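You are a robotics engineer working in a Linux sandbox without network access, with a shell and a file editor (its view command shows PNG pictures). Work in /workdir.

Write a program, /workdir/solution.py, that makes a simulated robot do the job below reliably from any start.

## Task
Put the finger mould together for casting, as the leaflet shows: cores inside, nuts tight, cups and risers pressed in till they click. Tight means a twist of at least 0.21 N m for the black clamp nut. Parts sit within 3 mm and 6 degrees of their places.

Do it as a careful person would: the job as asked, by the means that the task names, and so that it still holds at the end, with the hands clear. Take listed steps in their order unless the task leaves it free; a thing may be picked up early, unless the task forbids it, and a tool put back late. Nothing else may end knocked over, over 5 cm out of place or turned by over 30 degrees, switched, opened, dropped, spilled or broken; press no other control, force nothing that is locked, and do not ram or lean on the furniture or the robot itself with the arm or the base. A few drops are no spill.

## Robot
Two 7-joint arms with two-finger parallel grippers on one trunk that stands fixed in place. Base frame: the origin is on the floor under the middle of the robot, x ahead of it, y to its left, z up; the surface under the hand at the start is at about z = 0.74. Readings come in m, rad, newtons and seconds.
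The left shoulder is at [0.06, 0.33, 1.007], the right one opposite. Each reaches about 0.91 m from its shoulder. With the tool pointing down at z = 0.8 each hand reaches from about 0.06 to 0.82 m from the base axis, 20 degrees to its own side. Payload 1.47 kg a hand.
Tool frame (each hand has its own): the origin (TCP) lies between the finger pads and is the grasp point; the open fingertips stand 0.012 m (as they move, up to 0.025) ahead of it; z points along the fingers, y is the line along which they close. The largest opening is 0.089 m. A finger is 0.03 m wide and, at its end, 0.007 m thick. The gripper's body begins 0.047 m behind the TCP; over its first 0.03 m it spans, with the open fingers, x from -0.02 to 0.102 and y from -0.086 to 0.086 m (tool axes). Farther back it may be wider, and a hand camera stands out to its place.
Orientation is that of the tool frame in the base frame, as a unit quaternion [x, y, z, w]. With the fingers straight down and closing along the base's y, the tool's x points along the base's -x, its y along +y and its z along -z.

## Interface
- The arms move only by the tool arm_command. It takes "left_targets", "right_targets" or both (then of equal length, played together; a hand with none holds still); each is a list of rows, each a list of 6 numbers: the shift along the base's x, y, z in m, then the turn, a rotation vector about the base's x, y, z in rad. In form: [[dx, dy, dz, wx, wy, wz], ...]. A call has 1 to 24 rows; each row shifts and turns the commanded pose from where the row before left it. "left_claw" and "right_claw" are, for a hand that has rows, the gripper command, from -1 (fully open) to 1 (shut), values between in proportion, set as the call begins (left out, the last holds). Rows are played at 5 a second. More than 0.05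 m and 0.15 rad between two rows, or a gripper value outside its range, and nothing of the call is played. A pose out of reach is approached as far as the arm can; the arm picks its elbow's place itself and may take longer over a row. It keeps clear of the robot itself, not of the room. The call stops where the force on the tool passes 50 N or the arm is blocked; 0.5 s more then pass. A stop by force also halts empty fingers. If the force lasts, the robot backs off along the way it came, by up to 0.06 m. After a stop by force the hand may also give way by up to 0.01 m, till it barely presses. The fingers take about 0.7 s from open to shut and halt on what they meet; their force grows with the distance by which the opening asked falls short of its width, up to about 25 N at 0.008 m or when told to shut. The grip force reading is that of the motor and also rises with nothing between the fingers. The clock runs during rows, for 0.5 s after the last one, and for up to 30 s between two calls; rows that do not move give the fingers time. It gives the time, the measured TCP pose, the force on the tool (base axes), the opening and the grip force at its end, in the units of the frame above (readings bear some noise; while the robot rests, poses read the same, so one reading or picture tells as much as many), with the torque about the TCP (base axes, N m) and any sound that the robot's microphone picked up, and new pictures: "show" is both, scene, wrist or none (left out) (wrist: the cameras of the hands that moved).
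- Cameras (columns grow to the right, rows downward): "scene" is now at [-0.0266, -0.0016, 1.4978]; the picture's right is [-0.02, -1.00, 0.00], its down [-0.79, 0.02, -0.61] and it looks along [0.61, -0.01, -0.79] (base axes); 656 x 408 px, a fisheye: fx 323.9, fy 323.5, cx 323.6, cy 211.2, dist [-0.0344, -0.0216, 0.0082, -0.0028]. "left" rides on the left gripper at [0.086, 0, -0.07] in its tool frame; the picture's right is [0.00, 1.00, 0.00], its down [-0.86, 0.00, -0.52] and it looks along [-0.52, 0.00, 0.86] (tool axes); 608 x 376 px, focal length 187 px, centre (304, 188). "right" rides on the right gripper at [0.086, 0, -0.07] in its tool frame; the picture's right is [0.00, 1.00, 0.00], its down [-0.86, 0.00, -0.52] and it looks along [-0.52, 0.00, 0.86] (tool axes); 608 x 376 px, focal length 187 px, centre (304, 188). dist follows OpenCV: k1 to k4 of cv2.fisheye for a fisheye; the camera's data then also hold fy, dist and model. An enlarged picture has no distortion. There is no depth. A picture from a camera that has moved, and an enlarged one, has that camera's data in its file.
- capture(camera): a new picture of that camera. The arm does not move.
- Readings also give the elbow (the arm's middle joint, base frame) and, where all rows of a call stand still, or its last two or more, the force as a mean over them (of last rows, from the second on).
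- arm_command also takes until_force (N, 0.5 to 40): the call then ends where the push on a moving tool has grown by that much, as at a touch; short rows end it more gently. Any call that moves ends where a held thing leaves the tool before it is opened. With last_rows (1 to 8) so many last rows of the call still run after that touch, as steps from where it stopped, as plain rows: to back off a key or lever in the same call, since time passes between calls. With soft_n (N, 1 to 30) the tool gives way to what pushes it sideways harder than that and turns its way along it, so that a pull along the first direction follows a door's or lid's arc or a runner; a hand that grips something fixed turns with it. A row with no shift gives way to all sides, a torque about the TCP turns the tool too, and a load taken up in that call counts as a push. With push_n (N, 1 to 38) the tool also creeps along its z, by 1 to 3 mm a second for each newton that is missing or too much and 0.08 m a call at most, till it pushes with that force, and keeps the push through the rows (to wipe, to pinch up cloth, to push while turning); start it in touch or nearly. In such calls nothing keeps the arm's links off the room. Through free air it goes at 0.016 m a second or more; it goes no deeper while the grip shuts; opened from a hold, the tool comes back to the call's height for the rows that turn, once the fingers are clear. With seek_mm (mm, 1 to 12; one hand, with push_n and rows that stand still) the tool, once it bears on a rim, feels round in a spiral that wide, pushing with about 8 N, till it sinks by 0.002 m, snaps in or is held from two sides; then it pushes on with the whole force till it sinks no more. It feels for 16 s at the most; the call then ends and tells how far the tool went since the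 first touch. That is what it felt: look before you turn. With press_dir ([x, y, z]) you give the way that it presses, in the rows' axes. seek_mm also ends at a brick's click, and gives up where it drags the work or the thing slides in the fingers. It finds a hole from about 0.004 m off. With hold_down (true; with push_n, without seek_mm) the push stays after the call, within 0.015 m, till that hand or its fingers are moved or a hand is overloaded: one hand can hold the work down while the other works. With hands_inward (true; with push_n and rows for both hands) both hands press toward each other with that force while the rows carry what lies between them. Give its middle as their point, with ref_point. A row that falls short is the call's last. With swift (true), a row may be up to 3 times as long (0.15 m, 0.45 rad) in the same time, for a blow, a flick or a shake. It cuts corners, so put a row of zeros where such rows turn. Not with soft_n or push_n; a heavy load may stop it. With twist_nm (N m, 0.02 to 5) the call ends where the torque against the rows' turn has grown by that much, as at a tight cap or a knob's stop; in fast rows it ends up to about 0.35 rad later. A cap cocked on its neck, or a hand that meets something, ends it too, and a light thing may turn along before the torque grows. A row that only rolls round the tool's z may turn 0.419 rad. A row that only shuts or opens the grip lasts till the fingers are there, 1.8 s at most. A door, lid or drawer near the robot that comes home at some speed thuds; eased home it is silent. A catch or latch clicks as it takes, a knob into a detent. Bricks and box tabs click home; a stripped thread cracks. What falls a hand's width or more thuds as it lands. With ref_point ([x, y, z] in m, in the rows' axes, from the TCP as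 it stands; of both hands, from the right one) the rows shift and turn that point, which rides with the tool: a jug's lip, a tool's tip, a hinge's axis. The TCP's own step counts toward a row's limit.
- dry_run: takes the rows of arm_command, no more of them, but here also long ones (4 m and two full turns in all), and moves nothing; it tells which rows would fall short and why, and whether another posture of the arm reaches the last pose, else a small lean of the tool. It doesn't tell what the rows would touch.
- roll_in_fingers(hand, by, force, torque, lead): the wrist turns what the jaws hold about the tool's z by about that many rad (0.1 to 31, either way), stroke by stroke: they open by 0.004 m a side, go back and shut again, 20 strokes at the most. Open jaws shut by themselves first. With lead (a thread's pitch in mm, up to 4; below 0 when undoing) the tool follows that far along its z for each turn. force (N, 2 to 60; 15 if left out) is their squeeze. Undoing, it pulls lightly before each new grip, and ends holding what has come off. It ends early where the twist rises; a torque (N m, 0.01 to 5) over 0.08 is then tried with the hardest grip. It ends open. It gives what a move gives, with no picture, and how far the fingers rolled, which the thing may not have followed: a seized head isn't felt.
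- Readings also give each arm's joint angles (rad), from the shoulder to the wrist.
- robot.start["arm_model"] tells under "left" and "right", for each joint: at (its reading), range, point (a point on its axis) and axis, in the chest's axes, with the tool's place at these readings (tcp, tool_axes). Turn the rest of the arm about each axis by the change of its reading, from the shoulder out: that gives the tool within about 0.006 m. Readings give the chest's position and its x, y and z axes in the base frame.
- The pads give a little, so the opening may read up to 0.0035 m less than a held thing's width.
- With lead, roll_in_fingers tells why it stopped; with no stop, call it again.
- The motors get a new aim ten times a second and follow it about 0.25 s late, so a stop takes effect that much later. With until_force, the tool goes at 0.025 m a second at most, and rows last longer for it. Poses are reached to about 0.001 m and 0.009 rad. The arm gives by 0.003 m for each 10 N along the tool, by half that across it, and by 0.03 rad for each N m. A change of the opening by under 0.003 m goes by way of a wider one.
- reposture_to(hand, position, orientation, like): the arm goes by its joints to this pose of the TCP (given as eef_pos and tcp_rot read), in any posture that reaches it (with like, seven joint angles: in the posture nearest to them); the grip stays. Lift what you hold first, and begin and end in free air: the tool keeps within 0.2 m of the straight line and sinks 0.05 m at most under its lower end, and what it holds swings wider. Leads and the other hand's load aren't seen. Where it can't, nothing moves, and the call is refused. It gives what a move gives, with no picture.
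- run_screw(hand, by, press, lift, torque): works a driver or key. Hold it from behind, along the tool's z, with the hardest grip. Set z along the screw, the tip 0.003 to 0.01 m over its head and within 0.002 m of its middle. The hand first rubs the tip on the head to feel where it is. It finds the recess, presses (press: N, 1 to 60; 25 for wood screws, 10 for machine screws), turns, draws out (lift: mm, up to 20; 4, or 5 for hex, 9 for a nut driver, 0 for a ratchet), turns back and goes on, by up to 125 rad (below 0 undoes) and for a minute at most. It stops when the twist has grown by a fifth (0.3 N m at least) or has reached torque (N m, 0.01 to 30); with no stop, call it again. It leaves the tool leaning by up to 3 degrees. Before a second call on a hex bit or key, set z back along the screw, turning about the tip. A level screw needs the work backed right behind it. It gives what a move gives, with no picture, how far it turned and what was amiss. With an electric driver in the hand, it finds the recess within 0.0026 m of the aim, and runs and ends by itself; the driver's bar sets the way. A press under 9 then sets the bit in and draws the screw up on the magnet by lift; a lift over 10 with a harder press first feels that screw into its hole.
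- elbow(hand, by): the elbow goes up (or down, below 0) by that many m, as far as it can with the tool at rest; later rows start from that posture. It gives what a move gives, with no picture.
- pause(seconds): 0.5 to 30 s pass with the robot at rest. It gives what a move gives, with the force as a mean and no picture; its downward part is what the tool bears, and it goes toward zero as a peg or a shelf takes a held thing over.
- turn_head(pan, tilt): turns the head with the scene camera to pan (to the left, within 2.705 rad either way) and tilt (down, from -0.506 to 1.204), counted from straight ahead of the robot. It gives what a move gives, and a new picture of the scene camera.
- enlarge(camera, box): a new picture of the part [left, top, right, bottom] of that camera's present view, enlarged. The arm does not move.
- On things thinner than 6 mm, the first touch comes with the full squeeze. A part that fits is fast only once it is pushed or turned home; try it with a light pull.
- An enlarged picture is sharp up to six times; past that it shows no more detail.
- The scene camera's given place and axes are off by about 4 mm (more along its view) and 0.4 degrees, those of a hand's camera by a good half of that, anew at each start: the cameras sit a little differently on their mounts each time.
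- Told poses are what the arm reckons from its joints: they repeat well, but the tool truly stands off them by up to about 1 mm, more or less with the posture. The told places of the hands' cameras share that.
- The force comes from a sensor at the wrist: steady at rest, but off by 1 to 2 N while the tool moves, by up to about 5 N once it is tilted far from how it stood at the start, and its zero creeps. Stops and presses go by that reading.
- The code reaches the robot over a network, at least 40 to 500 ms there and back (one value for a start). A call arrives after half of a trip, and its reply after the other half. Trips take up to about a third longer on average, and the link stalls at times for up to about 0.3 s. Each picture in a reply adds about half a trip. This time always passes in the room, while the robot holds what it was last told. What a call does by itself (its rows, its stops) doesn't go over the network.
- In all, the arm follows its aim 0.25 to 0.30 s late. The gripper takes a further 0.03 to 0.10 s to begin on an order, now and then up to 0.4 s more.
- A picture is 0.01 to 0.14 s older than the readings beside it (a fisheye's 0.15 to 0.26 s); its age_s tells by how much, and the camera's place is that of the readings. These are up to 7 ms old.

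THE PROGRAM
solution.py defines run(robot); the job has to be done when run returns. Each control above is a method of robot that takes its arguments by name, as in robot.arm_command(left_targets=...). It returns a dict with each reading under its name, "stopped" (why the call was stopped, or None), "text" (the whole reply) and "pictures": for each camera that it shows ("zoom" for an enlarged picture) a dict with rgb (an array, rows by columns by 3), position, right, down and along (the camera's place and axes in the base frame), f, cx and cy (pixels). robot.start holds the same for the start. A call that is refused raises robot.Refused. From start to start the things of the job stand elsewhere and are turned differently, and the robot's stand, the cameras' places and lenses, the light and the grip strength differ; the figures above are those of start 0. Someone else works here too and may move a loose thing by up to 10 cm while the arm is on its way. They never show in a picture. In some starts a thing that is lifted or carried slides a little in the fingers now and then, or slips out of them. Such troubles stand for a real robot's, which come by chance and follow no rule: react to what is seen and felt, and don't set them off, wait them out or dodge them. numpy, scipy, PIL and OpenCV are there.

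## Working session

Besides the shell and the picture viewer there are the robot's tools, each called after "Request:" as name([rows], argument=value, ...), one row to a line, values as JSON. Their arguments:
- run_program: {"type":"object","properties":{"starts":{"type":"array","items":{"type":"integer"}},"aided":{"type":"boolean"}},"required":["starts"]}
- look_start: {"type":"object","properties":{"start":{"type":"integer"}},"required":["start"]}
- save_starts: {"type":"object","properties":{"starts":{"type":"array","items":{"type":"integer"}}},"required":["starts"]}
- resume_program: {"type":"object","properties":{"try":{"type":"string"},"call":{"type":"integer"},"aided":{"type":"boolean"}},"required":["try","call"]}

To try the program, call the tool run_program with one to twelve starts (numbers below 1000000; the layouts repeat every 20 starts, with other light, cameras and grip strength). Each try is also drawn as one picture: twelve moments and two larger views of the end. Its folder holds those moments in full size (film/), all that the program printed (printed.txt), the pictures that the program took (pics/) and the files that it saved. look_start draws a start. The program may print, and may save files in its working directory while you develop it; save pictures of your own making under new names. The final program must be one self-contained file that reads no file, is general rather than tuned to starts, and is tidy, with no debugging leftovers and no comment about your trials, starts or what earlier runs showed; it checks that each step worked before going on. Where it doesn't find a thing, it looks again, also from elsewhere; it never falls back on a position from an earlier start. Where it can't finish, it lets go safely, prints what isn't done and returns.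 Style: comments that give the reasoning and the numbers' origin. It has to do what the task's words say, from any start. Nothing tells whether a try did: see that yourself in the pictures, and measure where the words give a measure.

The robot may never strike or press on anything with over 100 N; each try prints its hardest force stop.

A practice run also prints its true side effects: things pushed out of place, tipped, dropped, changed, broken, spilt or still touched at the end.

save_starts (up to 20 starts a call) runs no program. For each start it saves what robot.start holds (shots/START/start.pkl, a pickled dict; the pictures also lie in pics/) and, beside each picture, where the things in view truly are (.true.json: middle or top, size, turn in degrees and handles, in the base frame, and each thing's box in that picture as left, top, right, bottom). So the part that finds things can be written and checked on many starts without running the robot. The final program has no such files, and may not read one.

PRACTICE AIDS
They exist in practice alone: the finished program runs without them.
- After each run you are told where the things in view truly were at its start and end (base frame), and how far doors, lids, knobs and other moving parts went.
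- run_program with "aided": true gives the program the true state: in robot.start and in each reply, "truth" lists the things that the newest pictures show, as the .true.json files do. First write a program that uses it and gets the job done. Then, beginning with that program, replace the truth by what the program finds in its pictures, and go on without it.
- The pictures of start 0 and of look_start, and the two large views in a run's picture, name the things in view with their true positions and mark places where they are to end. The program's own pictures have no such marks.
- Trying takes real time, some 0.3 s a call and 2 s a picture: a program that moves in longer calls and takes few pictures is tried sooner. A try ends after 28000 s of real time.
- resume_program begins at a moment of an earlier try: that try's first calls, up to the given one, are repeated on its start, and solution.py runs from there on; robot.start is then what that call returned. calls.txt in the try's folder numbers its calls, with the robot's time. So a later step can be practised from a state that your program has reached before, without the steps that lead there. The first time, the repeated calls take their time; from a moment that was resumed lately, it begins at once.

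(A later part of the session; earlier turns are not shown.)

View /workdir/pics/a.png

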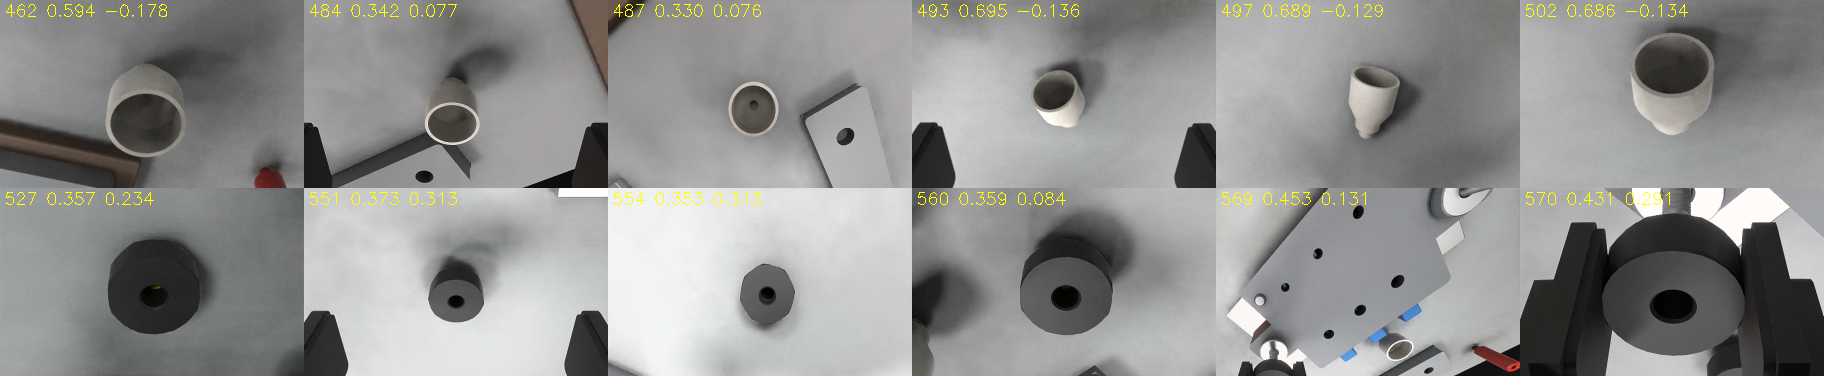

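Request:
run_program(starts=[80,83,66,68], aided=false)

```text
start 80: the program ran to its end; ended at 1255 s after 534 calls; force stops 0; side effects: none; picture: runs/032_start80/film.png
truly, at the start (base frame, m): clamp plate middle [0.525, 0.005, 0.773], turned -90.0 degrees; orange mould half middle [0.381, 0.246, 0.748], turned -97.0 degrees; grey mould half middle [0.551, 0.273, 0.748], turned -96.0 degrees; finger core middle [0.418, -0.299, 0.767], turned -88.0 degrees; finger core middle [0.456, -0.224, 0.766], turned -121.0 degrees; finger core middle [0.481, -0.402, 0.748], turned -158.0 degrees; steel dowel middle [0.415, 0.109, 0.758], turned 147.0 degrees; clamp washer middle [0.428, -0.046, 0.744], turned -143.0 degrees; steel dowel middle [0.316, 0.081, 0.758], turned -54.0 degrees; clamp washer middle [0.527, -0.405, 0.744], turned -173.0 degrees; pouring cup middle [0.553, -0.126, 0.751], turned -167.0 degrees; vent riser middle [0.601, 0.14, 0.761], turned 0.0 degrees; pouring cup middle [0.637, 0.0, 0.758], turned -18.0 degrees; vent riser middle [0.651, -0.242, 0.761], turned -28.0 degrees; pouring cup middle [0.545, -0.352, 0.752], turned -34.0 degrees; vent riser middle [0.6, -0.12, 0.746], turned -11.0 degrees
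truly, at the end (base frame, m): clamp plate middle [0.525, 0.005, 0.773], turned -90.0 degrees; orange mould half middle [0.525, 0.005, 0.758], turned -90.0 degrees; grey mould half middle [0.525, 0.005, 0.774], turned -90.0 degrees; finger core middle [0.516, 0.038, 0.768], turned -90.0 degrees; finger core middle [0.516, 0.005, 0.768], turned -90.0 degrees; finger core middle [0.516, -0.029, 0.768], turned -90.0 degrees; steel dowel middle [0.567, -0.051, 0.768], turned 132.0 degrees; clamp washer middle [0.525, 0.088, 0.786], turned 170.0 degrees; steel dowel middle [0.567, 0.061, 0.768], turned -70.0 degrees; clamp washer middle [0.525, -0.078, 0.786], turned 171.0 degrees; pouring cup middle [0.497, 0.005, 0.794], turned -153.0 degrees; vent riser middle [0.559, -0.029, 0.797], turned -58.0 degrees; pouring cup middle [0.497, -0.029, 0.794], turned -79.0 degrees; vent riser middle [0.559, 0.039, 0.797], turned 48.0 degrees; pouring cup middle [0.497, 0.039, 0.794], turned 46.0 degrees; vent riser middle [0.559, 0.005, 0.797], turned 7.0 degrees
orange half is in place
dowel is in place
dowel is in place
core is in place
core is in place
the core stopped 1.7 mm short of home
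core is in place
grey half is in place
washer is in place
washer is in place
nut is in place
nut is in place
cup: the right hand fell short of its aim
cup is in place
cup is in place
cup is in place
riser is in place
riser is in place
riser is in place
the mould is together

start 83: the program ran to its end; ended at 1114 s after 478 calls; force stops 0; side effects: none; picture: runs/032_start83/film.png
truly, at the start (base frame, m): clamp plate middle [0.525, 0.155, 0.773], turned -90.0 degrees; orange mould half middle [0.378, 0.382, 0.748], turned -82.0 degrees; grey mould half middle [0.593, 0.447, 0.748], turned -4.0 degrees; finger core middle [0.378, -0.008, 0.766], turned 43.0 degrees; finger core middle [0.41, -0.081, 0.767], turned -87.0 degrees; finger core middle [0.477, -0.223, 0.748], turned 114.0 degrees; steel dowel middle [0.34, 0.197, 0.762], turned -95.0 degrees; clamp washer middle [0.619, 0.294, 0.744], turned 154.0 degrees; steel dowel middle [0.387, 0.089, 0.758], turned 178.0 degrees; clamp washer middle [0.437, 0.074, 0.744], turned 109.0 degrees; pouring cup middle [0.665, -0.179, 0.758], turned -44.0 degrees; vent riser middle [0.664, -0.031, 0.746], turned -51.0 degrees; pouring cup middle [0.626, -0.064, 0.751], turned -85.0 degrees; vent riser middle [0.609, -0.242, 0.761], turned -37.0 degrees; pouring cup middle [0.632, 0.105, 0.758], turned 22.0 degrees; vent riser middle [0.668, -0.102, 0.761], turned 10.0 degrees
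truly, at the end (base frame, m): clamp plate middle [0.524, 0.155, 0.773], turned -90.0 degrees; orange mould half middle [0.525, 0.155, 0.758], turned -90.0 degrees; grey mould half middle [0.525, 0.155, 0.774], turned -90.0 degrees; finger core middle [0.516, 0.155, 0.768], turned -90.0 degrees; finger core middle [0.516, 0.121, 0.768], turned -90.0 degrees; finger core middle [0.516, 0.188, 0.768], turned -90.0 degrees; clamp washer middle [0.524, 0.238, 0.786], turned 140.0 degrees; steel dowel middle [0.566, 0.21, 0.768], turned -167.0 degrees; clamp washer middle [0.525, 0.072, 0.786], turned 140.0 degrees; pouring cup middle [0.497, 0.155, 0.794], turned 31.0 degrees; vent riser middle [0.559, 0.189, 0.797], turned 37.0 degrees; pouring cup middle [0.497, 0.189, 0.794], turned -118.0 degrees; vent riser middle [0.559, 0.155, 0.797], turned 38.0 degrees; pouring cup middle [0.497, 0.121, 0.794], turned 7.0 degrees; vent riser middle [0.559, 0.121, 0.797], turned 55.0 degrees; black clamp nut middle [0.525, 0.072, 0.801], turned -28.0 degrees
orange half is in place
dowel is in place
dowel is in place
core is in place
core is in place
core is in place
grey half is in place
washer is in place
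washer is in place
nut is in place
nut is in place
cup is in place
cup is in place
cup is in place
riser is in place
riser is in place
riser is in place
the mould is together

start 66: the program crashed; ended at 323 s after 183 calls; force stops 0; side effects: none; picture: runs/032_start66/film.png
truly, at the start (base frame, m): clamp plate middle [0.475, 0.155, 0.773], turned -90.0 degrees; orange mould half middle [0.328, 0.411, 0.748], turned -84.0 degrees; grey mould half middle [0.512, 0.403, 0.748], turned -107.0 degrees; finger core middle [0.329, 0.268, 0.757], turned -82.0 degrees; finger core middle [0.382, -0.249, 0.748], turned 113.0 degrees; finger core middle [0.411, -0.139, 0.764], turned 27.0 degrees; steel dowel middle [0.359, 0.148, 0.758], turned -59.0 degrees; clamp washer middle [0.284, 0.258, 0.744], turned -86.0 degrees; steel dowel middle [0.39, 0.045, 0.758], turned 155.0 degrees; clamp washer middle [0.359, 0.106, 0.744], turned 152.0 degrees; pouring cup middle [0.492, -0.245, 0.758], turned -94.0 degrees; vent riser middle [0.423, -0.018, 0.77], turned -4.0 degrees; pouring cup middle [0.393, 0.106, 0.758], turned 3.0 degrees; vent riser middle [0.35, 0.007, 0.761], turned 72.0 degrees; pouring cup middle [0.572, -0.156, 0.758], turned -3.0 degrees; vent riser middle [0.581, 0.063, 0.761], turned -61.0 degrees
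truly, at the end (base frame, m): clamp plate middle [0.475, 0.154, 0.773], turned -90.0 degrees; orange mould half middle [0.475, 0.154, 0.758], turned -90.0 degrees; grey mould half middle [0.512, 0.403, 0.748], turned -107.0 degrees; finger core middle [0.358, -0.124, 0.756], turned 90.0 degrees; finger core middle [0.382, -0.249, 0.748], turned 113.0 degrees; finger core middle [0.396, -0.142, 0.755], turned 8.0 degrees; steel dowel middle [0.517, 0.098, 0.768], turned -74.0 degrees; clamp washer middle [0.284, 0.258, 0.744], turned -86.0 degrees; steel dowel middle [0.516, 0.21, 0.768], turned -174.0 degrees; clamp washer middle [0.359, 0.106, 0.744], turned 152.0 degrees; pouring cup middle [0.492, -0.245, 0.758], turned -94.0 degrees; vent riser middle [0.423, -0.018, 0.77], turned -4.0 degrees; pouring cup middle [0.328, 0.275, 0.758], turned 3.0 degrees; vent riser middle [0.35, 0.007, 0.761], turned 72.0 degrees; pouring cup middle [0.572, -0.156, 0.758], turned -3.0 degrees; vent riser middle [0.581, 0.063, 0.761], turned -61.0 degrees
moving the core out of the way
moving the cup out of the way
orange half is in place
dowel is in place
dowel is in place
Traceback (most recent call last):
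  File "solution.py", line 2461, in run
    job.do(step)
    ~~~~~~^^^^^^
  File "solution.py", line 2013, in do
    self.advance(step)
    ~~~~~~~~~~~~^^^^^^
  File "solution.py", line 2045, in advance
    self.bring(part, step, place)
    ~~~~~~~~~~^^^^^^^^^^^^^^^^^^^
  File "solution.py", line 2179, in bring
    hand = self.take(part, place)
  File "solution.py", line 2210, in take
    part, unsure, inspected = room.inspect(part), False, True
                              ~~~~~~~~~~~~^^^^^^
  File "solution.py", line 1879, in inspect
    found = match_core(part, views, others) if core else match_anyhow(part.shape, part.middle, views, others, [part])
            ~~~~~~~~~~^^^^^^^^^^^^^^^^^^^^^
  File "solution.py", line 1564, in match_core
    poses = np.array(core_poses(*ends, core.eye, 7 * MM) + [core.pose])
                     ~~~~~~~~~~^^^^^^^^^^^^^^^^^^^^^^^^^
  File "solution.py", line 675, in core_poses
    a, b = (eye + (p - eye) * (z - eye[2]) / (p[2] - eye[2]) for p, z in ((head, head_height), (tip, tip_height)))
    ^^^^
  File "solution.py", line 675, in <genexpr>
    a, b = (eye + (p - eye) * (z - eye[2]) / (p[2] - eye[2]) for p, z in ((head, head_height), (tip, tip_height)))
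                   ~~^~~~~
TypeError: unsupported operand type(s) for -: 'float' and 'NoneType'

start 68: the program ran to its end; ended at 1477 s after 597 calls; force stops 0; side effects: none; picture: runs/032_start68/film.png
truly, at the start (base frame, m): clamp plate middle [0.425, 0.055, 0.773], turned -90.0 degrees; orange mould half middle [0.279, 0.319, 0.748], turned -77.0 degrees; grey mould half middle [0.477, 0.291, 0.748], turned 102.0 degrees; finger core middle [0.301, -0.075, 0.754], turned -7.0 degrees; finger core middle [0.302, 0.072, 0.748], turned 10.0 degrees; finger core middle [0.475, -0.227, 0.768], turned 4.0 degrees; steel dowel middle [0.233, -0.052, 0.758], turned 20.0 degrees; clamp washer middle [0.236, 0.145, 0.744], turned -120.0 degrees; steel dowel middle [0.532, 0.147, 0.758], turned 68.0 degrees; clamp washer middle [0.525, 0.079, 0.744], turned 17.0 degrees; pouring cup middle [0.543, -0.202, 0.758], turned -176.0 degrees; vent riser middle [0.509, 0.047, 0.746], turned 149.0 degrees; pouring cup middle [0.54, -0.285, 0.758], turned -122.0 degrees; vent riser middle [0.347, -0.11, 0.755], turned -90.0 degrees; pouring cup middle [0.539, -0.155, 0.758], turned -114.0 degrees; vent riser middle [0.387, -0.337, 0.761], turned -42.0 degrees
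truly, at the end (base frame, m): clamp plate middle [0.424, 0.055, 0.773], turned -90.0 degrees; orange mould half middle [0.424, 0.055, 0.758], turned -90.0 degrees; grey mould half middle [0.424, 0.055, 0.774], turned -90.0 degrees; finger core middle [0.416, 0.089, 0.768], turned -90.0 degrees; finger core middle [0.416, 0.055, 0.768], turned -90.0 degrees; finger core middle [0.416, 0.021, 0.768], turned -90.0 degrees; steel dowel middle [0.466, 0.111, 0.768], turned 49.0 degrees; clamp washer middle [0.425, -0.028, 0.786], turned -147.0 degrees; steel dowel middle [0.466, -0.001, 0.768], turned 66.0 degrees; clamp washer middle [0.424, 0.138, 0.786], turned 16.0 degrees; pouring cup middle [0.396, 0.021, 0.794], turned 168.0 degrees; vent riser middle [0.458, 0.055, 0.797], turned -7.0 degrees; pouring cup middle [0.396, 0.089, 0.794], turned -77.0 degrees; vent riser middle [0.458, 0.089, 0.797], turned -159.0 degrees; pouring cup middle [0.396, 0.055, 0.794], turned -40.0 degrees; vent riser middle [0.458, 0.021, 0.797], turned 33.0 degrees
moving the riser out of the way
orange half is in place
dowel is in place
dowel is in place
the core stopped 7.6 mm short of home
the core stopped 7.5 mm short of home
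the core stopped 7.3 mm short of home
core is in place
core is in place
moving the nut out of the way
core is in place
grey half is in place
washer is in place
washer: the fingers didn't close on it
washer is in place
nut is in place
nut is in place
cup is in place
cup is in place
cup is in place
riser is in place
riser is in place
riser is in place
the mould is together
```

```bash
cd /workdir; ls runs | tail -20; grep -n "def inspect" -A45 src/g_room.py; grep -n "def doubt" -A20 src/g_room.py; grep -n "def troubles" -A45 src/h_job.py
```

```text
024_start43
024_start44
024_start56
025_start43
026_start43
027_start43
028_start43
029_start43
030_start61
030_start69
030_start72
030_start75
031_start73
031_start77
031_start78
031_start79
032_start66
032_start68
032_start80
032_start83
411:    def inspect(self, part):
412-        """Go and look closely at a part whose pose is in doubt. Returns it as it lies, or None."""
413-        core = part.shape is CORE
414-        around = part.corners if core else part.middle + 0.045 * np.array([EX, -EX, EY, -EY])
415-        try:
416-            if part.shape in (ORANGE, GREY):
417-                return self.confirm(part, self.sight(self.vantage(part.middle, 0.17), part))
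418-            views = [self.vantage(part.middle, 0.07, part.pose[:3, 1] if core else None, backs).look(around, 20)
419-                     for backs in ((-0.02, 0.01, 0.03), (0.07, 0.09))]
420-        except Mishap:
421-            return self.refute(part)
422-        others = self.around(part, 0.04 if core else 0.09)
423-        found = match_core(part, views, others) if core else match_anyhow(part.shape, part.middle, views, others, [part])
424-        return self.confirm(part, found)
425-
426-    def doubt(self, part):
427-        """Have a part count as not yet seen closely. Returns it."""
428-        part.eye = part.middle + EZ if part.eye is None else part.eye
429-        return part
430-
431-    def sight(self, hand, thing):
432-        """Look at a part from where the hand is, and at its neighbours. Returns the best fit for the part."""
433-        near = [other for other in self.loose if other.eye is not None and other.shape.radius < 0.05
434-                and np.linalg.norm(other.middle - thing.middle) < 0.05 and other is not thing]
435-        view = hand.look(np.vstack([part.corners for part in [thing] + near]), 12)
436-        for other in near:
437-            found = match(other, view, self.around(other))
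438-            if found.score > SURE and len(view.edges(other.shape, found.pose)[0]) > 40:
439-                self.replace(other, grounded(found, view.eye, self.around(other)))
440-        others, half = self.around(thing), thing.shape in (ORANGE, GREY)
441-        found = match_half(thing, view, others) if half else exposed(match(thing, view, others), view, others)
442-        return grounded(found, view.eye, others)
443-
444-    def confirm(self, thing, found):
445-        """Put a close fit in a part's stead, if it is good enough. Returns it, or None."""
446-        if found.score < SEEN or buried(found, self.around(thing)):
447-            return self.refute(thing)
448-        self.replace(thing, found)
449-        return found
450-
451-    def refute(self, thing):
452-        self.loose.remove(thing)
453-        self.refuted.append(thing)
454-
455-    def sight_mould(self, hand, rough=False):
456-        """Find the mould from where the hand is. Returns whether it was near to where it was expected.
426:    def doubt(self, part):
427-        """Have a part count as not yet seen closely. Returns it."""
428-        part.eye = part.middle + EZ if part.eye is None else part.eye
429-        return part
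430-
431-    def sight(self, hand, thing):
432-        """Look at a part from where the hand is, and at its neighbours. Returns the best fit for the part."""
433-        near = [other for other in self.loose if other.eye is not None and other.shape.radius < 0.05
434-                and np.linalg.norm(other.middle - thing.middle) < 0.05 and other is not thing]
435-        view = hand.look(np.vstack([part.corners for part in [thing] + near]), 12)
436-        for other in near:
437-            found = match(other, view, self.around(other))
438-            if found.score > SURE and len(view.edges(other.shape, found.pose)[0]) > 40:
439-                self.replace(other, grounded(found, view.eye, self.around(other)))
440-        others, half = self.around(thing), thing.shape in (ORANGE, GREY)
441-        found = match_half(thing, view, others) if half else exposed(match(thing, view, others), view, others)
442-        return grounded(found, view.eye, others)
443-
444-    def confirm(self, thing, found):
445-        """Put a close fit in a part's stead, if it is good enough. Returns it, or None."""
446-        if found.score < SEEN or buried(found, self.around(thing)):
```

```bash
cd /workdir; cat runs/032_start66/printed.txt | tail -40; ls runs/032_start66 runs/032_start66/pics | head -100; cat dev/ed.py
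```

```text
moving the core out of the way
moving the cup out of the way
orange half is in place
dowel is in place
dowel is in place
Traceback (most recent call last):
  File "solution.py", line 2461, in run
    job.do(step)
    ~~~~~~^^^^^^
  File "solution.py", line 2013, in do
    self.advance(step)
    ~~~~~~~~~~~~^^^^^^
  File "solution.py", line 2045, in advance
    self.bring(part, step, place)
    ~~~~~~~~~~^^^^^^^^^^^^^^^^^^^
  File "solution.py", line 2179, in bring
    hand = self.take(part, place)
  File "solution.py", line 2210, in take
    part, unsure, inspected = room.inspect(part), False, True
                              ~~~~~~~~~~~~^^^^^^
  File "solution.py", line 1879, in inspect
    found = match_core(part, views, others) if core else match_anyhow(part.shape, part.middle, views, others, [part])
            ~~~~~~~~~~^^^^^^^^^^^^^^^^^^^^^
  File "solution.py", line 1564, in match_core
    poses = np.array(core_poses(*ends, core.eye, 7 * MM) + [core.pose])
                     ~~~~~~~~~~^^^^^^^^^^^^^^^^^^^^^^^^^
  File "solution.py", line 675, in core_poses
    a, b = (eye + (p - eye) * (z - eye[2]) / (p[2] - eye[2]) for p, z in ((head, head_height), (tip, tip_height)))
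    ^^^^
  File "solution.py", line 675, in <genexpr>
    a, b = (eye + (p - eye) * (z - eye[2]) / (p[2] - eye[2]) for p, z in ((head, head_height), (tip, tip_height)))
                   ~~^~~~~
TypeError: unsupported operand type(s) for -: 'float' and 'NoneType'
runs/032_start66:
calls.txt
film
film.png
pics
printed.txt
solution.py

runs/032_start66/pics:
000_left.json
000_left.png
000_right.json
000_right.png
000_scene.json
000_scene.png
001_zoom.json
001_zoom.png
002_zoom.json
002_zoom.png
009_scene.json
009_scene.png
010_zoom.json
010_zoom.png
011_zoom.json
011_zoom.png
012_zoom.json
012_zoom.png
013_zoom.json
013_zoom.png
014_zoom.json
014_zoom.png
015_zoom.json
015_zoom.png
016_zoom.json
016_zoom.png
017_zoom.json
017_zoom.png
022_zoom.json
022_zoom.png
026_zoom.json
026_zoom.png
029_zoom.json
029_zoom.png
034_zoom.json
034_zoom.png
038_zoom.json
038_zoom.png
041_zoom.json
041_zoom.png
045_zoom.json
045_zoom.png
049_zoom.json
049_zoom.png
055_zoom.json
055_zoom.png
060_zoom.json
060_zoom.png
063_zoom.json
063_zoom.png
068_zoom.json
068_zoom.png
082_zoom.json
082_zoom.png
090_zoom.json
090_zoom.png
094_zoom.json
094_zoom.png
098_zoom.json
098_zoom.png
110_zoom.json
110_zoom.png
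117_zoom.json
117_zoom.png
121_zoom.json
121_zoom.png
132_zoom.json
132_zoom.png
134_zoom.json
134_zoom.png
141_zoom.json
141_zoom.png
157_zoom.json
157_zoom.png
167_zoom.json
167_zoom.png
168_zoom.json
168_zoom.png
173_zoom.json
173_zoom.png
181_zoom.json
181_zoom.png
191_zoom.json
191_zoom.png
192_zoom.json
192_zoom.png
197_zoom.json
197_zoom.png
203_zoom.json
203_zoom.png
209_zoom.json
def ed(name,*pairs):
    import glob
    p=glob.glob(f'/workdir/src/{name}_*.py')[0] if len(name)==1 else name; s=open(p).read()
    for a,b in zip(pairs[::2],pairs[1::2]):
        assert s.count(a)==1,(s.count(a),a); s=s.replace(a,b)
    open(p,'w').write(s)
```

```bash
cd /workdir; cat src/h_job.py
```

```text
# ---------------------------------------------------------------------------
# The job.
# ---------------------------------------------------------------------------

class Step:
    """A step of the leaflet: the parts' places in the mould's frame, and how far over its place a part first
    meets its hole or stud (all in mm)."""

    def __init__(self, shape, places, height, entry):
        self.shape, self.entry = shape, entry * MM
        self.places = [pose(np.array([x, y, height]) * MM) for x, y in places]


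# Cores lie with 1.3 mm between their heads and the halves, so that the grey half can come down past the heads.
LEAFLET_STEPS = [(ORANGE, [(0, 0)], 10, 56), (DOWEL, DOWEL_HOLES, 10, 16), (CORE, [(x, -8.9) for x in LANES], 26, 5),
                 (GREY, [(0, 0)], 26, 40), (WASHER, STUDS, 42, 24), (NUT, STUDS, 51, 15),
                 (CUP, CUP_HOLES, 35.5, 6.5), (RISER, RISER_HOLES, 35, 7)]
# A nut slides down its stud until it is this far over its seat; the studs are M8, with a pitch of 1.25 mm.
THREAD_START, PITCH = 7.8 * MM, 1.25 * MM
# The task asks for 0.21 N m; the rest allows for the error of the wrist's sensor. Weak fingers may only reach the less.
TIGHT, JUST_TIGHT = 0.3, 0.24
# The studs' threads are thinner than their shanks; a half can catch on the step, 16 mm under their tops.
THREAD_LENGTH = 16 * MM
# A part counts as home within this height of its place: half of what the task allows.
HOME = 1.5 * MM
MOST_MISHAPS = 10


def rests_on(upper, lower):
    """Whether a part of one thing lies over another, so that the other can't be lifted."""
    skin = upper.skin
    roof = Terrain([lower]).under(skin)
    over = roof > TABLE + MM
    return over.sum() > 2 and np.all(skin[over, 2] > roof[over] - 2.5 * MM)


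class Job:
    def __init__(self, robot):
        # A picture that shows nothing of what was expected may leave the arithmetic with nothing to work on.
        self.room, self.troubles = Room(robot), (Mishap, robot.Refused, ValueError, IndexError, cv2.error)
        self.steps = [Step(*step) for step in LEAFLET_STEPS]
        # Tool poses that have gone wrong, with a cost for trying them again.
        self.shunned = []
        # After a mishap the table must be looked at anew, above all for the kind of part last handled.
        self.stale, self.handled = False, None

    @property
    def carrier(self):
        return next((hand for hand in self.room.hands.values() if hand.load), None)

    def begin(self):
        for hand in self.room.hands.values():
            if not hand.calibrate():
                hand.park(self.room.terrain())
                hand.calibrate()
        self.room.survey()
        self.room.align()

    def do(self, step):
        """Fill the places of one step. After a mishap the table is looked at anew."""
        mishaps = 0
        while step.places:
            try:
                self.advance(step)
            except self.troubles as mishap:
                mishaps += 1
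                print(f"{step.shape.name}: {mishap}")
                if isinstance(mishap, Drop):
                    self.room.last_known[mishap.shape] = mishap.point
                if mishaps > MOST_MISHAPS:
                    raise
                self.stale = True
        # A half that has fallen may have hidden or upset other parts.
        self.stale = mishaps > 0 and step.shape in (ORANGE, GREY)

    def advance(self, step):
        room = self.room
        if self.carrier:
            self.put_away(self.carrier)
        if self.stale or len(self.parts(step)) < len(step.places):
            room.survey()
            if self.stale and self.handled not in (None, step.shape):
                room.hunt(self.handled)
            if self.stale or not self.parts(step):
                room.hunt(step.shape)
            self.stale = False
        for core in [part for part in room.loose if part.shape is CORE and part.eye is not None]:
            if not room.inspect(core) and step.shape is CORE:
                raise Mishap("a core isn't where it seemed to be")
        if not self.parts(step):
            raise Mishap("none is to be seen")
        part, place = self.choose(step)
        if place is None:
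            self.move_aside(part)
        else:
            self.bring(part, step, place)
            room.add(step.shape, place)
            step.places[:] = [other for other in step.places if other is not place]
            print(f"{step.shape.name} is in place")

    def parts(self, step):
        return [part for part in self.room.loose if part.shape is step.shape]

    def planner(self, shape, place, without=(), shunning=()):
        room = self.room
        goal = None if place is None else room.mould @ place
        return Planner(shape, goal, room.terrain(without), lambda: room.spots(without, shunning), self.shunned)

    def shut_in(self, part):
        """Whether the mould, as it grows until this part's turn, will leave the hand no good room to take it."""
        room = self.room
        if np.min(GREY.distance(carry(inverse(room.mould), part.skin))) > 0.06:
            return False
        earlier = takewhile(lambda step: step.shape is not part.shape, self.steps)
        coming = [Thing(step.shape, room.mould @ place) for step in earlier for place in step.places]
        terrains = (Terrain(room.fixtures + room.assembly + more) for more in ([], coming))
        now, then = (Planner(part.shape, None, terrain, None, ()).grasps(part.pose)[0].min() for terrain in terrains)
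        return then > max(CROWDING[0], now + CROWDING[1])

    def burdens(self, part, place=None):
        """The loose parts that lie on this one, or where it is to go."""
        fitted = np.empty((0, 3)) if place is None else Thing(part.shape, self.room.mould @ place).skin
        return [other for other in self.room.loose if other is not part
                and (rests_on(other, part) or np.any(Terrain([other]).under(fitted, 2) > fitted[:, 2] - MM))]

    def crowders(self, part, place=None):
        """The loose parts that are in the way of what a hand would do if none of them were there."""
        planner = self.planner(part.shape, place, self.room.loose)
        take = planner.take(part.pose)
        moves = (take, planner.put(take.hand, take.grip)) if np.isfinite(take.cost) else ()
        return [other for move in moves for other in self.room.loose if other is not part
                and crowding(move.tool[None], move.grip, SLACK_TO_TAKE, Terrain([other]))[0] > CROWDING[1]]

    def movable(self, parts, depth=2):
        """One of these parts that can be moved; failing that, one that is in their way; or None."""
        for part in parts:
            if not self.burdens(part) and np.isfinite(self.planner(part.shape, None, [part]).take(part.pose).cost):
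                return part
        hindering = [other for part in parts for other in self.burdens(part) + self.crowders(part)] if depth else []
        return self.movable(hindering, depth - 1) if hindering else None

    def choose(self, step):
        """The next part and its place; or, with no place, a part that is in the way."""
        parts, places = self.parts(step), step.places
        costs = np.array([[self.planner(step.shape, place, [part]).take(part.pose).cost + 50 * bool(self.burdens(part, place))
                           for place in places] for part in parts])
        count = min(costs.shape)
        pairings = [list(zip(rows, columns)) for rows in permutations(range(len(parts)), count)
                    for columns in permutations(range(len(places)), count)]
        pairs = min(pairings, key=lambda pairs: sum(min(costs[pair], 1e3) for pair in pairs))
        # Of the best pairing, a lying part goes first, while the mould still has room for a leaning hand.
        i, k = min(pairs, key=lambda pair: costs[pair] - 15 * (step.shape is not CORE and parts[pair[0]].pose[2, 2] < 0.7))
        hindering = self.burdens(parts[i], places[k]) + list(filter(self.shut_in, self.room.loose))
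        if np.isinf(costs[i, k]):
            hindering += [other for part in parts for other in self.crowders(part, places[k])]
        other = self.movable(hindering)
        if other:
            return other, None
        if np.isinf(costs[i, k]):
            self.shunned.clear()
            self.room.last_known[step.shape] = parts[i].middle
            if not self.movable([parts[i]], 0) and self.free(parts[i]):
                return self.choose(step)
            for part in self.parts(step):
                self.room.doubt(part)
            raise Mishap("no hand can get at it")
        return parts[i], places[k]

    def move_aside(self, part):
        print(f"moving the {part.shape.name} out of the way")
        shunning = [(part.middle, 0.1), (self.room.mould[:3, 3], 0.16 + part.shape.radius)]
        hand = self.take(part, None, shunning)
        self.set_down(hand, self.planner(part.shape, None, (), shunning).put(hand.name, hand.load.grip))

    def roll_out(self, peg):
        """Roll a peg that lies too close to a wall away from it, under the shut fingertips (31 mm wide). It moves half
        as far as they do, and only as far as they reach back over it. Returns it as it then lies, or None."""
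        room, terrain, options = self.room, self.room.terrain([peg]), []
        top, body = peg.middle * [1, 1, 0] + Terrain([peg]).under(peg.middle) * EZ, carry(peg.pose, peg.shape.body)
        for hand, side, facing, back, along in product(room.hands.values(), (1, -1), (0, np.pi),
                                                       (3, 6, 10, 15, 22), (0, 8, -8)):
            way = side * unit(np.cross(peg.pose[:3, 2], EZ))
            start = top + ahead(0) * EZ + ((14.5 - back) * way + along * np.cross(EZ, way)) * MM
            tools = np.array([upright(start + by * MM * way, np.arctan2(way[1], way[0]) + facing) for by in (0, 2 * back)])
            cramped = sum(np.mean(terrain.under(body + back * MM * way, level) > body[:, 2]) for level in range(len(MARGINS)))
            cost = np.max(0.1 * crowding(tools, SHUT, 0, terrain) + Posture(hand.shoulder, tools).strain)
            options.append((cost + 20 * cramped - 0.1 * back, hand.name, tools))
        cost, name, (first, last) = min(options, key=lambda option: option[0])
        if np.isinf(cost):
            return None
        print(f"rolling the {peg.shape.name} into the open")
        hand = room.use(name)
        hand.travel(hand.above(first, 0.015, room.terrain()), room.terrain(), 0)
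        hand.play(steps(hand.aim, shifted(first, -4 * MM * EZ), 2 * MM), until_force=TOUCH)
        hand.play([hand.aim] * 5 + steps(hand.aim, shifted(hand.aim, (last - first)[:3, 3]), 3 * MM), push_n=4)
        hand.lift(0.05)
        return room.inspect(peg)

    def free(self, part):
        """Try to make room round a part that no hand can take. Returns whether one now can."""
        for _ in range(4):
            if part and part.shape in (DOWEL, RISER, CUP) and part.eye is None and abs(part.pose[2, 2]) < 0.7:
                part = self.roll_out(part)
                if part and self.movable([part], 0):
                    return True
        return False

    def put_away(self, hand):
        hand.lift(0.03)
        self.set_down(hand, self.planner(hand.load.shape, None).put(hand.name, hand.load.grip))

    def bring(self, part, step, place):
        """Take a part to its place, over as many changes of grip as that needs."""
        half, off = part.shape in (ORANGE, GREY), np.linalg.norm((part.pose - self.room.mould @ place)[:2, 3])
        if half and off < 4 * MM and self.press_home(place):
            # It has fallen onto the studs.
            self.room.loose.remove(part)
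            return
        if half and off > 0.12:
            # A half hides what is under it, so the mould is looked at beforehand, by the hand that will bring it.
            planner = self.planner(part.shape, place, [part])
            move = planner.take(part.pose)
            move = planner.put(move.hand, move.grip)
            if move.final:
                # From 0.06 m further along the mould and 0.15 m up, both its ends are in the picture.
                hand, terrain = self.room.use(move.hand), self.room.terrain()
                hand.travel(hand.above(move.tool @ pose(0.06 * EX), 0.15, terrain), terrain, OPEN)
                self.room.sight_mould(hand)
        for _ in range(6):
            hand = self.take(part, place)
            for _ in range(3):
                move = self.planner(part.shape, place).put(hand.name, hand.load.grip)
                if not move.final:
                    part = self.set_down(hand, move)
                    break
                if self.put_in(hand, move, step):
                    return
            else:
                raise Mishap("the mould wasn't found")
        raise Mishap("no good grip was found")

    def reachable(self, hand, move, onward=None):
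        """Ask the arm itself; what it can't do is left out of later plans."""
        stops = [shifted(move.tool, 0.05 * EZ), move.tool]
        for last in (move, onward) if onward else (move,):
            stops += [] if last is move else [stops[0], shifted(last.tool, 0.05 * EZ), last.tool]
            if not hand.reaches(stops):
                hand.raise_elbow(0.01)
                if not hand.reaches(stops):
                    self.shunned.append((hand.name, last.tool, np.inf))
                    return False
        return True

    def take(self, part, place, shunning=()):
        """Look at a part from over its grasp, take it and lift it clear. Returns the hand."""
        room, shape, looked = self.room, part.shape, None
        self.handled, room.last_known[shape] = shape, part.middle
        unsure, inspected = shape is CORE and part.eye is not None, False
        for _ in range(12):
            if unsure:
                part, unsure, inspected = room.inspect(part), False, True
                if part is None:
                    raise Mishap("it isn't where it seemed to be")
            planner = self.planner(shape, place, [part], shunning)
            move = planner.take(part.pose, looked)
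            if np.isinf(move.cost):
                raise Mishap("no hand can get at it")
            hand = room.use(move.hand)
            if not self.reachable(hand, move, planner.put(move.hand, move.grip)):
                continue
            if looked == hand.name:
                break
            hand.travel(hand.above(move.tool, 0.05, room.terrain()), room.terrain(), OPEN)
            seen = room.sight(hand, part)
            if seen.score > (SEEN if inspected or shape.radius > 0.05 else SURE):
                part, looked = room.confirm(part, seen), hand.name
            elif inspected:
                self.shunned.append((hand.name, move.tool, 3))
                raise Mishap("it can't be seen from over its grasp")
            else:
                unsure = True
        else:
            raise Mishap("no grasp is in reach")
        terrain, grip = room.terrain(), move.grip
        opening = grip.width + 2 * SLACK_TO_TAKE
        hand.travel(shifted(move.tool, (hand.aim[2, 3] - move.tool[2, 3]) * EZ), terrain, opening)
        hand.go(shifted(move.tool, 0.022 * EZ))
        unloaded = hand.read("contact_force")[2]
        hand.play(steps(hand.aim, move.tool, 4 * MM), until_force=TOUCH)
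        if hand.pose[2, 3] < move.tool[2, 3] + 3 * MM:
            hand.claw(0)
        # The pads give by up to 3.5 mm, and a nut is 2.4 mm wider over its corners than over its flats.
        if not -4 * MM < hand.opening - grip.width < 3.2 * MM:
            self.shunned.append((hand.name, move.tool, 3))
            self.let_go(hand, opening)
            room.doubt(part)
            raise Mishap("the fingers didn't close on it")
        # The pads centre the part and square it up; it keeps its place along and across them.
        off = inverse(move.tool) @ hand.pose
        hand.load = Load(shape, grip, grip.G @ pose(off[:3, 3] * [1, 0, 1], turn(rotvec(off[:3, :3]) * EY)))
        room.loose.remove(part)
        room.vacated.append(part)
        hand.lift(max(0.02, hand.lack(hand.aim[None], room.terrain(), 15 * MM)[0]))
        # No part weighs over 1.9 N. With twice that, something else has come up with it.
        if unloaded - hand.read("contact_force")[2] > 3.8:
            self.shunned.append((hand.name, move.tool, 10))
            hand.play(steps(hand.aim, move.tool, 4 * MM))
            room.loose.append(room.doubt(part))
            self.let_go(hand, opening)
            raise Mishap("it is caught in something")
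        return hand

    def let_go(self, hand, opening):
        hand.load = None
        hand.claw(opening)
        hand.lift(max(0.05, hand.lack(hand.aim[None], self.room.terrain(), 10 * MM)[0]))

    def find_in_hand(self, hand):
        """Measure how the part sits between the pads. One camera tells its distance badly, so it is
        taken to be where it was gripped, unless it fits the picture clearly better as having slid."""
        load = hand.load
        view = hand.look(Thing(load.shape, hand.pose @ inverse(load.G)).corners)
        T, axes, pads = view.tool @ inverse(load.G), view.tool[:3, :3], carry(load.G, 0.018 * EZ)
        found = fit(load.shape, T, [view], (1 * MM, 0.4 * MM, 0.4 * MM), (0.01, 0.02, 0.01), 2 * MM, axes, pads)
        if found.score < 0.85:
            starts = [shifted(turned(T, axes[:, 1] * pitch, carry(T, pads)), -drop * EZ)
                      for pitch in (0, 0.06, -0.06, 0.14, -0.14) for drop in (0, 3 * MM, 6 * MM)]
            slipped = best([fit(load.shape, start, [view], (3 * MM, 0.4 * MM, 2 * MM), (0.01, 0.08, 0.01), 3 * MM, axes, pads)
                            for start in starts])
            found = slipped if slipped.score > found.score + 0.06 else found
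        if found.score > 0.4:
            load.G = inverse(found.pose) @ view.tool

    def lower(self, hand, T, entry, beyond=1.5 * MM):
        """Feel down to the tool pose T, most slowly where the part enters. Returns how far short it ends."""
        heights = entry + 8 * MM, entry + 2 * MM, max(entry - 3 * MM, 0), -beyond
        start, mouth, inside, end = (shifted(T, height * EZ) for height in heights)
        hand.go(start)
        rows = steps(start, mouth, 2 * MM) + steps(mouth, inside, MM) + steps(inside, end, 3 * MM if entry > 0.01 else MM)
        hand.play(rows, until_force=TOUCH)
        return hand.pose[2, 3] - T[2, 3]

    def set_down(self, hand, move):
        """Leave the load on a free place. Returns it as a thing."""
        room, load = self.room, hand.load
        if np.isinf(move.cost) or not self.reachable(hand, move):
            raise Mishap("no free place to set it down is in reach")
        hand.travel(hand.above(move.tool, 0.02, room.terrain()), room.terrain())
        self.find_in_hand(hand)
        if self.lower(hand, move.T @ load.G, 0, 3 * MM) > 5 * MM:
            self.shunned.append((hand.name, move.tool, np.inf))
            raise Mishap("something stands where it was to be set down")
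        T = levelled(load.shape, move.T)
        part = Thing(load.shape, shifted(T, (bottom(load.shape, move.T) - bottom(load.shape, T)) * EZ))
        # A core tips off its head or rolls as it is let go, so how it lies has to be seen anew.
        room.loose.append(room.doubt(part) if load.shape is CORE else part)
        self.let_go(hand, load.grip.width + 2 * SLACK_TO_LEAVE)
        return part

    def approach(self, hand, place, step):
        """Bring the load over its place. Returns False if the mould has been moved."""
        room, half = self.room, step.shape in (ORANGE, GREY)

        def hover():
            return hand.above(room.mould @ place @ hand.load.grip.G, step.entry + 0.012, room.terrain())

        # A half hides what is under it, so it first stops beside the mould.
        sides = (0.16, -0.16) if half else (0,)
        stops = [hand.above(shifted(hover(), side * room.mould[:3, 1]), 0, room.terrain()) for side in sides]
        stop = min(stops, key=lambda T: Posture(hand.shoulder, hand.drawn_in(T)).strain + 30 * T[2, 3] + 3 * T[0, 3])
        hand.travel(stop, room.terrain())
        if not room.sight_mould(hand, rough=half):
            return False
        if half:
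            hand.travel(hover(), room.terrain())
        return True

    def put_in(self, hand, move, step):
        """Fit the load into the mould. Returns False, with the part still held, if the mould has been moved."""
        room, load, shape = self.room, hand.load, step.shape
        place = inverse(room.mould) @ move.T
        for attempt in range(4):
            if not self.approach(hand, place, step):
                return False
            self.find_in_hand(hand)
            T, hover, hand.sounds = room.mould @ place @ load.G, hand.aim, ""
            touch = self.lower(hand, T, step.entry, 0.5 * MM if shape is CORE else 1.5 * MM)
            if self.seat(hand, T, step, attempt):
                self.let_go(hand, load.grip.width + 2 * SLACK_TO_LEAVE)
                if shape is not NUT:
                    self.check(hand, shape, place)
                return True
            print(f"the {shape.name} stopped {(hand.pose[2, 3] - T[2, 3]) / MM:.1f} mm short of home")
            # Where a peg met the top of the mould tells how far down it sits in the fingers.
            if shape in (DOWEL, CUP, RISER) and abs(touch - step.entry) < 5 * MM:
                load.G = shifted(load.G, (touch - step.entry) * EZ)
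            hand.lift(max(hover[2, 3] - hand.aim[2, 3], 5 * MM))
        self.shunned.append((hand.name, move.tool, 3))
        raise Mishap("it wouldn't go in")

    def seat(self, hand, T, step, attempt):
        """Bring a lowered part toward the tool pose T. Returns whether it may be let go, and is fast if it must be."""
        shape, half = step.shape, step.shape in (ORANGE, GREY)
        # Once a half is past the studs' step, more pushing at one ear would only wedge it. A washer that is
        # on its stud slides down best when it is let go.
        allowed = step.entry - THREAD_LENGTH - 3 * MM if half else {
            WASHER: step.entry - 7 * MM, NUT: THREAD_START + 2.5 * MM, CUP: 3.5 * MM, RISER: 3.5 * MM}.get(shape, HOME)

        def entered():
            return hand.pose[2, 3] - T[2, 3] < allowed or "snap" in hand.sounds

        # A part that has caught on a rim is felt into its hole. A core has none, and would only be dragged.
        for _ in range(0 if shape is CORE else 2 if half or attempt else 1):
            if not entered():
                hand.seek(6, 3 + attempt // 2)
        return entered() and (self.tighten(hand) if shape is NUT else self.press(hand) if shape in (CUP, RISER) else True)

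    def press_home(self, place):
        """Work a half down that hangs askew on the studs. It wedges at a slant of 0.075 rad (1.2 mm of play over
        16 mm), and only a push on its higher end frees it. So the shut fingers feel how high the ends stand,
        then press them by turns, each to 4 mm under the other. Returns whether both have come home."""
        room, heights = self.room, np.full(2, np.inf)
        # Both halves are solid at these two spots, and the fingers clear the studs and dowels there.
        tips = carry(room.mould @ place, np.array([(55, 20, 16), (-55, 20, 16)]) * MM)
        for count in range(12):
            end, feeling = heights.argmax(), count < 2
            hand = room.vantage(tips[end], 0.09, room.mould[:3, 1], (0,))
            home = pose(tips[end] + ahead(0) * EZ, hand.aim[:3, :3])
            hand.go(shifted(home, min(0.065, heights[end] + 0.012) * EZ), 0)
            goal = -MM if feeling else heights[1 - end] - 4 * MM
            hand.play(steps(hand.aim, shifted(home, goal * EZ), 3 * MM), until_force=TOUCH if feeling else 12)
            if not feeling and hand.pose[2, 3] - home[2, 3] > max(goal + 4 * MM, HOME):
                hand.seek(8, 3)
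            heights[end] = hand.pose[2, 3] - home[2, 3]
            hand.go(shifted(home, 0.065 * EZ))
            if heights.max() < HOME:
                return True
        return False

    def press(self, hand):
        """Press a cup or a riser in until it clicks: lightly, then about as hard as the fingers grip.
        The rows allow for the arm, which gives by 0.3 mm for each newton."""
        for force in (12, 22):
            hand.play(steps(hand.aim, shifted(hand.aim, -(3 + 0.3 * force) * MM * EZ), MM), until_force=force)
            if "snap" in hand.sounds:
                return True
        return False

    def tighten(self, hand):
        """Spin a nut down until the twist at the wrist shows it tight. One that binds before it has run
        two thirds of its thread sits askew; it is spun off again. Returns whether it is tight on its seat."""
        load, hand.load, rolled = hand.load, None, 0
        for torque in [TIGHT] * 5 + [JUST_TIGHT] * 2:
            reply = hand.roll(31, torque=torque, lead=PITCH / MM)
            rolled += reply["fingers rolled"]
            if "torque asked for" in (reply["stopped"] or ""):
                break
        else:
            self.let_go(hand, 0.04)
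            raise Mishap("the nut didn't come tight")
        if rolled / (2 * np.pi) * PITCH > THREAD_START * 2 / 3:
            return True
        for _ in range(3):
            hand.roll(-31, torque=2 * TIGHT, lead=-PITCH / MM)
            if hand.opening < load.grip.width + 3 * MM:
                hand.load = load
                return False
        self.let_go(hand, 0.04)
        raise Mishap("the nut is stuck on its stud")

    def check(self, hand, shape, place):
        """See that a part has stayed in its place; if it hasn't, it counts as loose again."""
        room = self.room
        meant = Thing(shape, room.mould @ place)
        view = hand.look(meant.corners)
        loose = 2 * MM if shape is CORE else (0.7 * MM, 0.7 * MM, 3 * MM)
        starts = [shifted(meant.pose, rise * EZ) for rise in (0, 3 * MM)]
        found = best([fit(shape, T, [view], loose, (0.04, 0.04, 0.1), 2 * MM, others=room.assembly) for T in starts])
        # One camera tells distance badly, so a part counts as raised or askew only if that fits clearly better.
        home = fit(shape, meant.pose, [view], (MM, MM, 0.3 * MM), (0.01, 0.01, 0.1), 2 * MM, others=room.assembly)
        found = found if found.score > home.score + 0.07 else home
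        off, angle = np.linalg.norm(found.middle - meant.middle), np.linalg.norm(between(found.pose[:3, 2], EZ))
        if shape in (ORANGE, GREY):
            # A picture can't tell the last 2 mm, and a wedged half stays so; the fingers can.
            if self.press_home(place):
                return
        # The limits lie a little inside the task's 3 mm and 6 degrees.
        elif found.score > SEEN and off < 2.6 * MM and angle < 0.07:
            return
        room.loose.append(room.doubt(found))
        raise Mishap("it doesn't lie in its place")

    def end(self):
        """Set down what is still held, and take the hands away."""
        try:
            if self.carrier:
                self.put_away(self.carrier)
        except self.troubles as trouble:
            print(f"a part couldn't be set down: {trouble}")
        for hand in self.room.hands.values():
            try:
                hand.park(self.room.terrain())
            except self.troubles as trouble:
                print(f"the {hand.name} hand couldn't be taken away: {trouble}")


def run(robot):
    job = Job(robot)
    try:
        job.begin()
        for step in job.steps:
            job.do(step)
    except job.troubles as trouble:
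        print(f"giving up: {trouble}")
    job.end()
    left = [f"{len(step.places)} x {step.shape.name}" for step in job.steps if step.places]
    print("not done: " + ", ".join(left) if left else "the mould is together")
```

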